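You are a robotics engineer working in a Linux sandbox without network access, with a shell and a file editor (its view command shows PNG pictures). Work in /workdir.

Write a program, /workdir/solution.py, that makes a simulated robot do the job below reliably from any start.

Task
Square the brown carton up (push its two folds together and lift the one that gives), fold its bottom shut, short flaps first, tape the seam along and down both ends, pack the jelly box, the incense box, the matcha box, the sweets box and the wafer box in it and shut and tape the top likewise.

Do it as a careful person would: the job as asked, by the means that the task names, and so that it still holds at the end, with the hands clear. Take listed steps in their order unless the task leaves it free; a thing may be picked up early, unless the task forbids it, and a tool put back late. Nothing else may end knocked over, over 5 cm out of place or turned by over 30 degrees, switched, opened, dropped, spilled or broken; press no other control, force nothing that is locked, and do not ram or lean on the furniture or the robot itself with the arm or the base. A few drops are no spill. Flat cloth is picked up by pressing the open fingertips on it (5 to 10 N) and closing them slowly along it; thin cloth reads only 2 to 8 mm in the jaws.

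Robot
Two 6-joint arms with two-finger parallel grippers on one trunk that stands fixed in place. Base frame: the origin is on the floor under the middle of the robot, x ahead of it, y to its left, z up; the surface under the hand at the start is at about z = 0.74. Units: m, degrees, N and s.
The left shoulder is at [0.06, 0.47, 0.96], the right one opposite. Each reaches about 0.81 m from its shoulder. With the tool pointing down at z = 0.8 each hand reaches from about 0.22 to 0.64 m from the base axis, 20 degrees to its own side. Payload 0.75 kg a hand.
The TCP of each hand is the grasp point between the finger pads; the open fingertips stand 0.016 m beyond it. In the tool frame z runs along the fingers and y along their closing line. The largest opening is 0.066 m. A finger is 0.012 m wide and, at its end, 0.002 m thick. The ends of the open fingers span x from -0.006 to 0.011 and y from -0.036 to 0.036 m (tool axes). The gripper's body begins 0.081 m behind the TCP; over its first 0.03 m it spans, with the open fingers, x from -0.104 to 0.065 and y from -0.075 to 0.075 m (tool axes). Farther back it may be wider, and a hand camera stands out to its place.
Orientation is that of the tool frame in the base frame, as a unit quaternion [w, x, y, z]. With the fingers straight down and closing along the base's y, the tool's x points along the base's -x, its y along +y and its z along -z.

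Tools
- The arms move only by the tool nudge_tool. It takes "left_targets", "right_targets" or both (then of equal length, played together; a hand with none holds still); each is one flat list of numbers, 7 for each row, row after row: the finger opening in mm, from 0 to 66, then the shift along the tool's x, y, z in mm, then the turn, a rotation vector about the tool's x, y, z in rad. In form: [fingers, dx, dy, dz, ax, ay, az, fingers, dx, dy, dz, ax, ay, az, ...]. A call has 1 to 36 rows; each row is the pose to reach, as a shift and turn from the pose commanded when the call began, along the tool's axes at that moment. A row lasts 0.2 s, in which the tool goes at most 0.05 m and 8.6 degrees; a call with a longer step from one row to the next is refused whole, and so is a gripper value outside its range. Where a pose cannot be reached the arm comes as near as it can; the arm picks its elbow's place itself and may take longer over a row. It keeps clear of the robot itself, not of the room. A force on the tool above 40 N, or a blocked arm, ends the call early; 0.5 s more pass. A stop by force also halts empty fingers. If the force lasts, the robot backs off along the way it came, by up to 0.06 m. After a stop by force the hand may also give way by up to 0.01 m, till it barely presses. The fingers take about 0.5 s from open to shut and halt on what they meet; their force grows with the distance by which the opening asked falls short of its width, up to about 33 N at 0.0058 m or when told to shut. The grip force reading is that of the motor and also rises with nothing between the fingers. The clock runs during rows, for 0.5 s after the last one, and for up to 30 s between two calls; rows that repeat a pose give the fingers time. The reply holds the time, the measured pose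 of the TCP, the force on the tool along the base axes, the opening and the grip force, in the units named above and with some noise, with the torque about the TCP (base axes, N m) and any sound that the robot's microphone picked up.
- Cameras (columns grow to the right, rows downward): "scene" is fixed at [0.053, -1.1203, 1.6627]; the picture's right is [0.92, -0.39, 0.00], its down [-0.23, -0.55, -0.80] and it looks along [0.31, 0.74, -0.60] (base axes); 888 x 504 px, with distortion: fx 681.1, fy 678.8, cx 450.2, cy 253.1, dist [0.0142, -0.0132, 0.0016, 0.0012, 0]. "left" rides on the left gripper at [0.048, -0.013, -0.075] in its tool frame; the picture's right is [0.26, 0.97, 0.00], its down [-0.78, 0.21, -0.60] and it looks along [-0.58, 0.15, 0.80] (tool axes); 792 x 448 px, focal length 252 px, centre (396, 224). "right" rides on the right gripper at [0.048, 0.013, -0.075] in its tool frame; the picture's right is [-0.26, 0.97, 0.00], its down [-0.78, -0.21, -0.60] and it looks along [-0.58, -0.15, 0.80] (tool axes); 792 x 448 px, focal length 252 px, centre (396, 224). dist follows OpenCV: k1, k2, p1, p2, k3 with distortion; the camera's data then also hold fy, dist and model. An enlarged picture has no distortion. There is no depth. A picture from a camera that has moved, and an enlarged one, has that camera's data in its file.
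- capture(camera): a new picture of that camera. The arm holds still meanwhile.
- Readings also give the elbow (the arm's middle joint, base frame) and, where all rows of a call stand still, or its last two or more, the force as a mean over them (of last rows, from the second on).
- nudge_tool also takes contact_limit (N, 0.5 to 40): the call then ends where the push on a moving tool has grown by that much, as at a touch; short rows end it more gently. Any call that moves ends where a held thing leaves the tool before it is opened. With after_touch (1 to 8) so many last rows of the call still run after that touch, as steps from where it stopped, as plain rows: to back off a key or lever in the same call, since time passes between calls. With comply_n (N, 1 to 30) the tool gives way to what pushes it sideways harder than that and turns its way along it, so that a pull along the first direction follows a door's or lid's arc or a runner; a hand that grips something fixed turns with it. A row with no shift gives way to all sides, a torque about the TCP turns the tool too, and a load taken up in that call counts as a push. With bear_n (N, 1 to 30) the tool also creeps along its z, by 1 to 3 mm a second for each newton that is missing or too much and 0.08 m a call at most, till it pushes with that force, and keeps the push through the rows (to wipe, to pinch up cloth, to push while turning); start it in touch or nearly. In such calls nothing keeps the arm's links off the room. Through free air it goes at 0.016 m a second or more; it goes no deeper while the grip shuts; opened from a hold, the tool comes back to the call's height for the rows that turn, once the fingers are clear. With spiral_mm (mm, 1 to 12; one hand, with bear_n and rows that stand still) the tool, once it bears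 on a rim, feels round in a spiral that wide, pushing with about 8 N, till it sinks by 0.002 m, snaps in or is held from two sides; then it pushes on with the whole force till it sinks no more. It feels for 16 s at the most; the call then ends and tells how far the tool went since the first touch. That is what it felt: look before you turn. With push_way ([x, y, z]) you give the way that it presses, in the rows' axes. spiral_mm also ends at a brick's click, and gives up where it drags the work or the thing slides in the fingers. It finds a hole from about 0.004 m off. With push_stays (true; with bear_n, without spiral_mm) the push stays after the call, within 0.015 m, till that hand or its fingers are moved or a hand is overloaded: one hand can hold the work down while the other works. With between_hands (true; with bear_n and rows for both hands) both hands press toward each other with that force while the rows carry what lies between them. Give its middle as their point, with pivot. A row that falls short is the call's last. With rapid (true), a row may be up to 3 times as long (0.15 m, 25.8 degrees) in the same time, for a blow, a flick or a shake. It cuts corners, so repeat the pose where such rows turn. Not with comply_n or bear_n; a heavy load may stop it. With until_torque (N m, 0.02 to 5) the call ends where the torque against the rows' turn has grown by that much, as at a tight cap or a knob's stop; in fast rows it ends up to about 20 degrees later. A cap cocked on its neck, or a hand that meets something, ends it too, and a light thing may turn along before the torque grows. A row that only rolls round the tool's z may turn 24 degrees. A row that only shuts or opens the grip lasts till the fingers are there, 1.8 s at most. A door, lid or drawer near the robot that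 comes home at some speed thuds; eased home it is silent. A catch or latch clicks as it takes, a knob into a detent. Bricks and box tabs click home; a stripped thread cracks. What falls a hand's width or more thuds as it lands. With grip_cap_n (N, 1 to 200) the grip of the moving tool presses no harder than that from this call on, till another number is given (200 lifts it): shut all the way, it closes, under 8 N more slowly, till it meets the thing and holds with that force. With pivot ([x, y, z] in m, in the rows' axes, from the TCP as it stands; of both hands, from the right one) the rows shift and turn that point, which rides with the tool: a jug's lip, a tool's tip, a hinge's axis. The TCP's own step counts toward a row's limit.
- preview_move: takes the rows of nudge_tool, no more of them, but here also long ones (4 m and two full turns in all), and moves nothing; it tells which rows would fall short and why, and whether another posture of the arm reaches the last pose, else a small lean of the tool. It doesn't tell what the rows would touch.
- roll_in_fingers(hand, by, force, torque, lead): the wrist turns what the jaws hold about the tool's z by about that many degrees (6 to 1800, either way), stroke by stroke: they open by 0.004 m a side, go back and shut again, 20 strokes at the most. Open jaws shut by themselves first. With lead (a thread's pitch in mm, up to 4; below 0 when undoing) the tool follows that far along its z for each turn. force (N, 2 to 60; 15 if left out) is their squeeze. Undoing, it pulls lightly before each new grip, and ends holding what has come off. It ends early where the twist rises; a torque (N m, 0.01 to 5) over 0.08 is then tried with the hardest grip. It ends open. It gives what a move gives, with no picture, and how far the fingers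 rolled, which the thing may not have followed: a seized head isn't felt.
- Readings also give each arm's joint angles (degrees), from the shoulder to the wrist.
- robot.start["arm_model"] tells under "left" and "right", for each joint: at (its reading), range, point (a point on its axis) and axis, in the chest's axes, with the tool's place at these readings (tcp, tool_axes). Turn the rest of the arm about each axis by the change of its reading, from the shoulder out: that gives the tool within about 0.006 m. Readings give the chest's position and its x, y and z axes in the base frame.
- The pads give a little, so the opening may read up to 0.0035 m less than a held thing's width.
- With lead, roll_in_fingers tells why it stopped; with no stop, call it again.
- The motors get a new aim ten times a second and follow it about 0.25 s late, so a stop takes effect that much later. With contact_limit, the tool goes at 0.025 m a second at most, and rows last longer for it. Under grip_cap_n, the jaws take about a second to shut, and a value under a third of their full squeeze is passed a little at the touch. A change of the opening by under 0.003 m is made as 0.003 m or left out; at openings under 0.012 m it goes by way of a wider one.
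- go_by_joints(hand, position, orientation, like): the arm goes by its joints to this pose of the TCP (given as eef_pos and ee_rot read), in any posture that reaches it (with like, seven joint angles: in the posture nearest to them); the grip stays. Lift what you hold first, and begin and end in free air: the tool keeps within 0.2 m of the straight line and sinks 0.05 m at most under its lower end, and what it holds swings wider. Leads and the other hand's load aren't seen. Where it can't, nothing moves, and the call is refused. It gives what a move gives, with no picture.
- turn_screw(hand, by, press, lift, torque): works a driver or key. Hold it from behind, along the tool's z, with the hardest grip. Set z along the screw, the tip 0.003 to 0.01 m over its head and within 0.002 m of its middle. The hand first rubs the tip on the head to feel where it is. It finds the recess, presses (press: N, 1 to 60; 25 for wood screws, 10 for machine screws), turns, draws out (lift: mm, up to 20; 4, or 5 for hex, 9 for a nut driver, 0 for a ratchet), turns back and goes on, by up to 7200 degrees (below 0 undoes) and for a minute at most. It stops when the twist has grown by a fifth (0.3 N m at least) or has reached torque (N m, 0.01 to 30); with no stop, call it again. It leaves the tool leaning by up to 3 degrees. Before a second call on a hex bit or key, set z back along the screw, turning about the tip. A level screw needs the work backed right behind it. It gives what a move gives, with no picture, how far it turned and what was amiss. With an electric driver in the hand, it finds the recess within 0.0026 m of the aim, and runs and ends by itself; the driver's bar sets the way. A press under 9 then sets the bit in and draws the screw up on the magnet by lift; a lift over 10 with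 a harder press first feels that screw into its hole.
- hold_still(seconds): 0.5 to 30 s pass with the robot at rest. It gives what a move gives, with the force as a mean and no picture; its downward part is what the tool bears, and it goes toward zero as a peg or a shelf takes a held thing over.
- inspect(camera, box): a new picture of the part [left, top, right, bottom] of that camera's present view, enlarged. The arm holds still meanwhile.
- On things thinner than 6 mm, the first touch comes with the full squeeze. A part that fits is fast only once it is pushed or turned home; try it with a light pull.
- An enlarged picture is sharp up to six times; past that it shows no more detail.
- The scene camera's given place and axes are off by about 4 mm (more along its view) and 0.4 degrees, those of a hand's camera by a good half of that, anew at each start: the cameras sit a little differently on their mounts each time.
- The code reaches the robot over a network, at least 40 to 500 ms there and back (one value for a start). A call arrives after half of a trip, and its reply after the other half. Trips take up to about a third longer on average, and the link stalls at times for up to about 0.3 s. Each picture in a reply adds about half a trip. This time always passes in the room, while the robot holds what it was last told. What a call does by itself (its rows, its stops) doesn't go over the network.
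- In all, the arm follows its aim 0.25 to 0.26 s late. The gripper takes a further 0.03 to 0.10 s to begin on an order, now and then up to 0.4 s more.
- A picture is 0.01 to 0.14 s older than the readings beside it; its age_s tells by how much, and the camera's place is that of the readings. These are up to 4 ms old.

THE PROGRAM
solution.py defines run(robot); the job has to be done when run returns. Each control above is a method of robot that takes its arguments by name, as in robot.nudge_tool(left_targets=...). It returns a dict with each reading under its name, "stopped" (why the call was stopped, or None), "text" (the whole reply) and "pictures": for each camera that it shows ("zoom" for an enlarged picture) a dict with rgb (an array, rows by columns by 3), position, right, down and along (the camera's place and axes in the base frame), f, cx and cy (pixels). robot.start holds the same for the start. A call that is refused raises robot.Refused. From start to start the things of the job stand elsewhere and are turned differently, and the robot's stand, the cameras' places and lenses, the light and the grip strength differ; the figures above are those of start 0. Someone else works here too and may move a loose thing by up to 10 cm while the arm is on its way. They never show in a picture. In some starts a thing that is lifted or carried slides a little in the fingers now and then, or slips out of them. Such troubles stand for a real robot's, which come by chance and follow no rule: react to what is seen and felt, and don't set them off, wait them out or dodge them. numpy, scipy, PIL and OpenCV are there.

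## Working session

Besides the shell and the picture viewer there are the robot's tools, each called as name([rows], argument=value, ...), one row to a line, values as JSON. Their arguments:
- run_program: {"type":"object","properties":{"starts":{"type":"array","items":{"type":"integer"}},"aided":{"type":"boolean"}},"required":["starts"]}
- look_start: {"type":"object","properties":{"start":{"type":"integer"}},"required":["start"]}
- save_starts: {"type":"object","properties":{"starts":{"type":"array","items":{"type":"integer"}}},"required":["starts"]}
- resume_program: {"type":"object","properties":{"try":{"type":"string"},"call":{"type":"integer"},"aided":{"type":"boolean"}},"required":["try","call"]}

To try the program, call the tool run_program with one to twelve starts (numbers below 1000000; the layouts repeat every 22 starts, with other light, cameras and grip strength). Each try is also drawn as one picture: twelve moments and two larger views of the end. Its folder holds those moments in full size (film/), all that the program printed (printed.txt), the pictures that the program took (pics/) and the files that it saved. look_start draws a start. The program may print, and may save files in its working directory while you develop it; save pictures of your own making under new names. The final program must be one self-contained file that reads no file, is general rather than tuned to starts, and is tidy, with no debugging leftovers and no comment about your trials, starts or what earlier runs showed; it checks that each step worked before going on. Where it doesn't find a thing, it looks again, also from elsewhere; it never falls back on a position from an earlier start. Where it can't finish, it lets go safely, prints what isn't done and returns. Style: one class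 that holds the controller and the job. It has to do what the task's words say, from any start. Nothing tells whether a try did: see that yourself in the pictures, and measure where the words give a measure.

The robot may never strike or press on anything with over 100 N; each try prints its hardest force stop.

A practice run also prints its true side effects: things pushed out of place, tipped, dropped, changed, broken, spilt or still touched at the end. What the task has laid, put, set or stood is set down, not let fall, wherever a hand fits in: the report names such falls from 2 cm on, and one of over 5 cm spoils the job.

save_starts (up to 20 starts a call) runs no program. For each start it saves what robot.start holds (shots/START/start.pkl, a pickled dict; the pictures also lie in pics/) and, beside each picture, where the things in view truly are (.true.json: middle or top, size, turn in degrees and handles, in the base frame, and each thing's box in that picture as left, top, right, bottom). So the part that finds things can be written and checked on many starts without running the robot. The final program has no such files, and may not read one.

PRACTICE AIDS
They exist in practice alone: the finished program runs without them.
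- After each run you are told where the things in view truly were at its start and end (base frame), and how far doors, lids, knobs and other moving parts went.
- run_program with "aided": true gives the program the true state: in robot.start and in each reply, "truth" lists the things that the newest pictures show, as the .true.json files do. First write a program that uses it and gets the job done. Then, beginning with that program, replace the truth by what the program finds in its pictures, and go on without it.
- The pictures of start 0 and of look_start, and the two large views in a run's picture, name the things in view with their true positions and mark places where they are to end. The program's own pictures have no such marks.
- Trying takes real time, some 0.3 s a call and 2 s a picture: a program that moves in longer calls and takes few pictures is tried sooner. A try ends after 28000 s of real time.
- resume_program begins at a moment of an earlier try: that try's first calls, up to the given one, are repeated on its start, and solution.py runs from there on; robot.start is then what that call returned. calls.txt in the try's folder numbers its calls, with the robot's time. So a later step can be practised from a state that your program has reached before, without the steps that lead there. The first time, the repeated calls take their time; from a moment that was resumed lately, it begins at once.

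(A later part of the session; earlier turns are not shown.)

```bash
cd /workdir && ls && wc -l src/*.py lab.py
```

```text
__pycache__
an1.py
an2.py
an3.py
an4.py
an5.py
build.sh
dev.py
dev2.py
dry.py
ed.py
flipw.py
lab.py
lay.py
mont.py
pics
pk.py
prog.py
reach.py
runs
shots
solution.py
src
start0
t.py
topv.py
tp.py
v
vw
   368 src/a_geometry.py
   217 src/a_vision.py
   395 src/b_control.py
   141 src/c_calibrate.py
   256 src/e_boxes.py
   161 src/f_square.py
   211 src/g_fold.py
   114 src/h_tape.py
    98 src/i_pack.py
   160 lab.py
  2121 total
```

```bash
cd /workdir && cat src/a_geometry.py
```

```text
"""Square up a carton, shut and tape its bottom, pack five boxes, shut and tape its top.

Lengths are in metres and angles in degrees. A pose is a 4 x 4 matrix in the base frame.
"""
import collections
import contextlib
import functools
import heapq
import itertools
import math
from types import SimpleNamespace

import cv2
import numpy as np
from scipy.ndimage import gaussian_filter1d
from scipy.optimize import least_squares
from scipy.spatial import cKDTree
from scipy.spatial.transform import Rotation

X, Y, Z = np.eye(3)
TABLE = 0.74


# ---------------------------------------------------------------- geometry

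def vec(*values):
    return np.array(values, float)


def norm(v):
    return math.sqrt(np.dot(v, v))


def unit(v):
    return v / norm(v)


def cross(a, b):
    return vec(a[1] * b[2] - a[2] * b[1], a[2] * b[0] - a[0] * b[2], a[0] * b[1] - a[1] * b[0])


def sin(angle):
    return math.sin(math.radians(angle))


def cos(angle):
    return math.cos(math.radians(angle))


def wrap(angle, period=360):
    return (angle + period / 2) % period - period / 2


def heading(angle):
    return vec(cos(angle), sin(angle), 0)


def bearing(v):
    return math.degrees(math.atan2(v[1], v[0]))


def spin(rotation_vector):
    return cv2.Rodrigues(np.radians(rotation_vector))[0]


def spin_of(rotation):
    return np.degrees(cv2.Rodrigues(np.ascontiguousarray(rotation))[0].ravel())


def about_y(angle):
    c, s = cos(angle), sin(angle)
    return np.array([[c, 0, s], [0, 1, 0], [-s, 0, c]])


def about_z(angle):
    c, s = cos(angle), sin(angle)
    return np.array([[c, -s, 0], [s, c, 0], [0, 0, 1]])


def axes(z, x):
    """The rotation with this z axis whose x axis is nearest to the given one."""
    z = unit(z)
    x = unit(x - z * (x @ z))
    return np.array([x, cross(z, x), z]).T


def leaning(side, tilt):
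    """Fingers down, with the hand tilted toward the level direction on which its camera is."""
    return axes(-Z * cos(tilt) - side * sin(tilt), side * cos(tilt) - Z * sin(tilt))


def pose(position, rotation=np.eye(3)):
    result = np.eye(4)
    result[:3, :3], result[:3, 3] = rotation, position
    return result


def level(x, y, yaw, z=TABLE):
    return pose((x, y, z), about_z(yaw))


def inverse(frame):
    return pose(-frame[:3, 3] @ frame[:3, :3], frame[:3, :3].T)


def apply(frame, points):
    return points @ frame[:3, :3].T + frame[:3, 3]


def shifted(frame, shift):
    return pose(frame[:3, 3] + shift, frame[:3, :3])


def tips_at(point, rotation, beyond=0.014):
    """The tool pose that has the finger tips at this point."""
    return pose(point - rotation[:, 2] * beyond, rotation)


def offset(a, b):
    """The shift and the turn from pose a to pose b, along the axes of a."""
    return (b[:3, 3] - a[:3, 3]) @ a[:3, :3], spin_of(a[:3, :3].T @ b[:3, :3])


def between(a, b, count):
    """So many evenly spaced poses after a, ending with b."""
    shift, turn = offset(a, b)
    return [a @ pose(shift * k / count, spin(turn * k / count)) for k in range(1, count + 1)]


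def steps(a, b, shift_step, turn_step):
    shift, turn = offset(a, b)
    return max(1, math.ceil(max(norm(shift) / shift_step, norm(turn) / turn_step) - 1e-6))


def filled(way):
    """The way with poses put in, so that they lie close together."""
    return way[:1] + [tool for a, b in zip(way, way[1:])
                      for tool in between(a, b, steps(a, b, 0.02, 7))]


# ---------------------------------------------------------------- the arms

HANDS = ('left', 'right')
OTHER = {'left': 'right', 'right': 'left'}
SIDE = {'left': -1, 'right': 1}
SHOULDER = {'left': vec(0.06, 0.47, 0.96), 'right': vec(0.06, -0.47, 0.96)}
UPPER_ARM, FOREARM, HAND_LENGTH = vec(0.0596, 0, 0.3), 0.3, 0.1998
LOWER_LIMITS = vec(-175, -104, 2, -178, -105, -178)
UPPER_LIMITS = vec(175, 70, 178, 178, 126, 178)
JOINT_FRICTION = vec(0.13, 0.8, 0.38, 0.12, 0.18, 0.2)
HOME = vec(0, -25, 115, 0, 85, 0)
ASIDE = vec(70, -25, 115, 0, 85, 0)
WIDE = 0.066
HAND_POINTS = np.array([(x, side * y, z) for side in (1, -1) for x, y, z in (
    (0, 36, 16), (-104, 26, -95), (-104, 26, -130), (22, 75, -78), (-22, 75, -110), (65, 27, -80),
    (-35, 35, -220), (35, 35, -220))]) / 1000


def links(hand, joints):
    """The frames of the upper arm, the forearm and the tool."""
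    side = SIDE[hand]
    upper = about_z(side * joints[0]) @ about_y(joints[1])
    fore = upper @ about_y(joints[2])
    tool = fore @ about_z(side * joints[3]) @ about_y(joints[4]) @ about_z(side * joints[5])
    elbow = SHOULDER[hand] + upper @ UPPER_ARM
    tcp = elbow + fore[:, 2] * FOREARM + tool[:, 2] * HAND_LENGTH
    return pose(SHOULDER[hand], upper), pose(elbow, fore), pose(tcp, tool)


def solve(hand, tool):
    """Both postures of the wrist for a tool pose, or none if it is too far away."""
    side, upper = SIDE[hand], norm(UPPER_ARM)
    wrist = tool[:3, 3] - tool[:3, 2] * HAND_LENGTH - SHOULDER[hand]
    c = (wrist @ wrist - upper ** 2 - FOREARM ** 2) / (2 * upper * FOREARM)
    if abs(c) > 1:
        return []
    bend, crank = math.degrees(math.acos(c)), bearing(UPPER_ARM[::-2])
    waist = bearing(wrist)
    shoulder = (bearing((wrist[2], norm(wrist[:2]))) - crank
                - bearing((upper + FOREARM * c, FOREARM * sin(bend))))
    m = (about_z(waist) @ about_y(shoulder + bend + crank)).T @ tool[:3, :3]
    roll, pitch = bearing(m[:2, 2]), bearing((m[2, 2], norm(m[:2, 2])))
    twist = bearing((-m[2, 0], m[2, 1]))
    return [vec(side * waist, shoulder, bend + crank, wrap(side * roll + half), sign * pitch,
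                wrap(side * twist + half)) for sign, half in ((1, 0), (-1, 180))]


def slack(hand, joints):
    """How far a posture is from the joints' ends and the robot's body; 2 mm count as a degree."""
    x, y, z = apply(links(hand, joints)[2], HAND_POINTS).T
    radius = np.hypot(x - SHOULDER[hand][0], y - SHOULDER[hand][1])
    room = min(np.maximum(x - 0.18, z - 0.842).min(), np.maximum(radius - 0.12, z - 1.0).min(),
               radius[-4:].mean() - 0.13)
    return min((joints - LOWER_LIMITS).min(), (UPPER_LIMITS - joints).min(), joints[2] - 25,
               172 - joints[2], room * 500)


def sag(hand, joints):
    """How far each joint gives under the arm's own weight."""
    upper, fore, tool = (frame[:3, :3] for frame in links(hand, joints))
    side, weight = SIDE[hand], tool[:, 2] - 0.17 * tool[:, 0]
    loads = ((upper[:, 1], 0.2 * weight + 0.65 * fore[:, 2] + 0.95 * upper @ unit(UPPER_ARM)),
             (upper[:, 1], 0.1 * weight + 0.38 * fore[:, 2]),
             (side * fore[:, 2], 0.43 * weight),
             (fore @ about_z(side * joints[3])[:, 1], 0.22 * weight),
             (side * tool[:, 2], 0.3 * weight))
    return vec(0, *(cross(lever, -Z) @ axis for axis, lever in loads))


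def lattice(near, far, counts):
    """Points that fill the solid between two rectangles (z, x0, x1, y0, y1), given in mm."""
    layers = np.linspace(near, far, counts[2]) / 1000
    return np.array([(x, y, z) for z, x0, x1, y0, y1 in layers
                     for x in np.linspace(x0, x1, counts[0])
                     for y in np.linspace(y0, y1, counts[1])])


@functools.lru_cache(None)
def hand_hulls(hand, opening):
    """The convex pieces of a hand in its tool frame: fingers, rail, bracket, camera, wrist."""
    gap, camera = opening * 500, 13 * SIDE[hand]
    finger = lattice((16, -3, 9, gap, gap + 2.5), (-58, -29, 29, gap + 7, gap + 33), (2, 2, 8))
    root = lattice((-58, -29, 29, gap + 7, gap + 33), (-80, -29, 29, gap + 7, gap + 41), (2, 2, 2))
    return [finger, finger * (1, -1, 1), root, root * (1, -1, 1),
            lattice((-78, -22, 22, -75, 75), (-110, -22, 22, -75, 75), (2, 7, 2)),
            lattice((-95, -104, -20, -26, 26), (-130, -104, -20, -26, 26), (4, 2, 2)),
            lattice((-72, 42, 65, camera - 14, camera + 14), (-110, 20, 65, -27, 27), (2, 2, 2)),
            lattice((-110, -35, 35, -35, 35), (-220, -35, 35, -35, 35), (2, 2, 4))]


UPPER_ARM_HULL = lattice((0, -35, 35, -45, 45), (330, -35, 90, -45, 45), (2, 2, 8))
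FOREARM_HULL = lattice((0, -35, 35, -45, 45), (300, -30, 30, -35, 35), (2, 2, 8))


# ---------------------------------------------------------------- the things
# A shape is a list of parts. A part is a block, or a disc if it is round, around its pose.

def part(frame, size, colour=None, round_=False):
    return SimpleNamespace(pose=frame, size=tuple(size), colour=colour, round=round_)


def placed(frame, shape):
    return [part(frame @ p.pose, p.size, p.colour, p.round) for p in shape]


def outline_points(shape, count=2):
    grid = np.array(list(itertools.product(np.linspace(-0.5, 0.5, count), repeat=3)))
    return np.concatenate([apply(p.pose, grid * p.size) for p in shape])


def envelope(frame, shape):
    """The smallest block along the axes of the frame that holds the shape."""
    points = apply(inverse(frame), outline_points(shape))
    low, high = points.min(0), points.max(0)
    return part(frame @ pose((low + high) / 2), high - low)


def distance(points, shape):
    """How far the nearest of the points is outside the shape."""
    return min((float((np.abs(apply(inverse(p.pose), points)) - np.divide(p.size, 2)).max(1).min())
                for p in shape), default=1.0)


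LENGTH, WIDTH, BOARD, FLAP = 0.22, 0.15, 0.0035, 0.076
LONG_HINGE, SHORT_HINGE = 0.0505, 0.0465
FLAT = 2.0
ON_FLAPS, UPRIGHT = TABLE + LONG_HINGE + FLAP, TABLE + 0.0525
BENCH = {ON_FLAPS: vec(0.36, -0.04, -90), UPRIGHT: vec(0.353, -0.002, -90)}
FLAPS = ('near', 'right', 'far', 'left')


def carton_shape(corner=90.0, flaps=(0,) * 8):
    """The carton around its middle: x along it, z toward the first four flaps.

    The walls go round from the one at -y; corner is the angle between the first two.
    A flap's angle is 0 when it goes straight on from its wall and 90 when it is shut.
    """
    slant = heading(corner) * WIDTH / 2
    folds = [a * X * LENGTH / 2 + b * slant for a, b in ((-1, -1), (1, -1), (1, 1), (-1, 1))]
    walls, lids = [], [[], []]
    for k in range(4):
        start, end = folds[k], folds[(k + 1) % 4]
        along, length = unit(end - start), norm(end - start)
        inward, hinge = cross(Z, along), SHORT_HINGE if k % 2 else LONG_HINGE
        middle = (start + end) / 2
        walls.append(part(pose(middle - inward * BOARD / 2, axes(inward, along)),
                          (length, 2 * hinge, BOARD), 'carton'))
        for end_index, up in enumerate((Z, -Z)):
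            angle = flaps[4 * end_index + k]
            out, face = up * cos(angle) + inward * sin(angle), inward * cos(angle) - up * sin(angle)
            centre = middle + up * hinge + out * FLAP / 2 - face * BOARD / 2
            lids[end_index].append(part(pose(centre, axes(face, along)),
                                        (length - 0.007, FLAP, BOARD), 'carton'))
    return walls + lids[0] + lids[1]


def lying(x, y, yaw, corner):
    """The carton's frame when it lies on its first wall, whose middle is at x, y."""
    slant = heading(corner) * WIDTH / 2
    return level(x, y, yaw) @ pose((slant[0], 0, slant[1] + BOARD), axes(-Y, X))


def lying_carton(values):
    """The lying carton for x, y, yaw and, unless it is flat, its corner angle."""
    corner = values[3] if len(values) > 3 else FLAT
    return placed(lying(*values[:3], corner), carton_shape(corner))


def standing_carton(height, values):
    """The standing carton for x, y, yaw, its corner angle and the angles of its upper flaps."""
    lower = (0 if height == ON_FLAPS else 90,) * 4
    return placed(level(*values[:3], height), carton_shape(values[3], (*values[4:], *lower)))


BOXES = {'jelly': (0.110, 0.042, 0.032), 'incense': (0.100, 0.038, 0.028),
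         'matcha': (0.075, 0.050, 0.038), 'sweets': (0.070, 0.048, 0.032),
         'wafer': (0.085, 0.050, 0.036)}
SLOTS = {name: vec(0.298 + 0.068 * k, 0.21, 90)
         for k, name in enumerate(('sweets', 'jelly', 'matcha', 'incense', 'wafer'))}


# For each box, where along the carton it is set down, on what height, and where it is pushed to.
PACKING = (('wafer', -0.028, 0, -0.085), ('matcha', 0.028, 0, 0.085), ('jelly', 0.022, 0, 0.039),
           ('sweets', -0.021, 0, 0), ('incense', 0.008, 0.032, 0))


def box_shape(name, size):
    """A box around its middle, with its label round the middle of its length."""
    return [part(pose(X * size[0] * place), (size[0] * share, *size[1:]), colour) for
            place, share, colour in ((0, 0.62, 'label'), (-0.405, 0.19, name), (0.405, 0.19, name))]


def lying_box(name, size, values):
    return placed(level(*values, TABLE + size[2] / 2), box_shape(name, size))


# The tape gun around the middle of its handle: x toward its nose, y toward its roll.
GUN_HEIGHT = 0.029
ROLLER = vec(0.235, -0.034, 0)
GUN = [part(pose((0.001, 0, 0)), (0.122, 0.02, 0.029), 'red'),
       part(pose((0.1296, 0.026, 0)), (0.107, 0.107, 0.05), 'tape', True),
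       part(pose((0.1296, 0.026, 0)), (0.071, 0.071, 0.051), 'red', True)]
GUN_GRIP = pose((0.035, 0, -0.004), axes(X * cos(44) - Z * sin(44), Z))
GUN_IN_HAND = pose((-0.012, -0.001, -0.03), about_y(39) @ axes(X, Z))
GUN_NOSE = [part(pose((0.2, -0.025, 0)), (0.095, 0.045, 0.056))]


# Where the roller is sent, in mm along the seam and above it, and how far the gun's nose dips.
TAPE_PATH = {
    'approach': ((150, 35, 75), (135, -50, 85)),
    'first end': ((125, -50, 85), (95, -50, 85), (95, -40, 85), (97, -25, 85), (100, -5, 85),
                  (108, 11, 85), (90, 9, 80), (30, 9, 72)),
    'seam': ((-40, 9, 58), (-105, 9, 42)),
    'second end': ((-105, 1, 18), (-118, -3, 18), (-126, -3, 18), (-124, 1, 18), (-120, 5, 18),
                   (-116, 7, 18), (-112, 9, 18), (-108, 10, 18), (-104, 10, 18), (-102, 5, 18),
                   (-102, -5, 18), (-102, -15, 18), (-103, -35, 23), (-107, -43, 28)),
    'cut': ((-107, -43, 36), (-107, -43, 46)),
    'leave': ((-155, -45, 45), (-175, -40, 42), (-175, 50, 45), (-100, 125, 45))}


def lying_gun(values):
    return placed(level(*values, TABLE + GUN_HEIGHT), GUN)


def standing_card(values):
    """The instruction card, which leans back from its foot at x, y."""
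    return [part(level(*values) @ pose((0, 0, 0), about_y(30)) @ pose((0.01, 0, 0.152)),
                 (0.02, 0.42, 0.304), 'label')]
```

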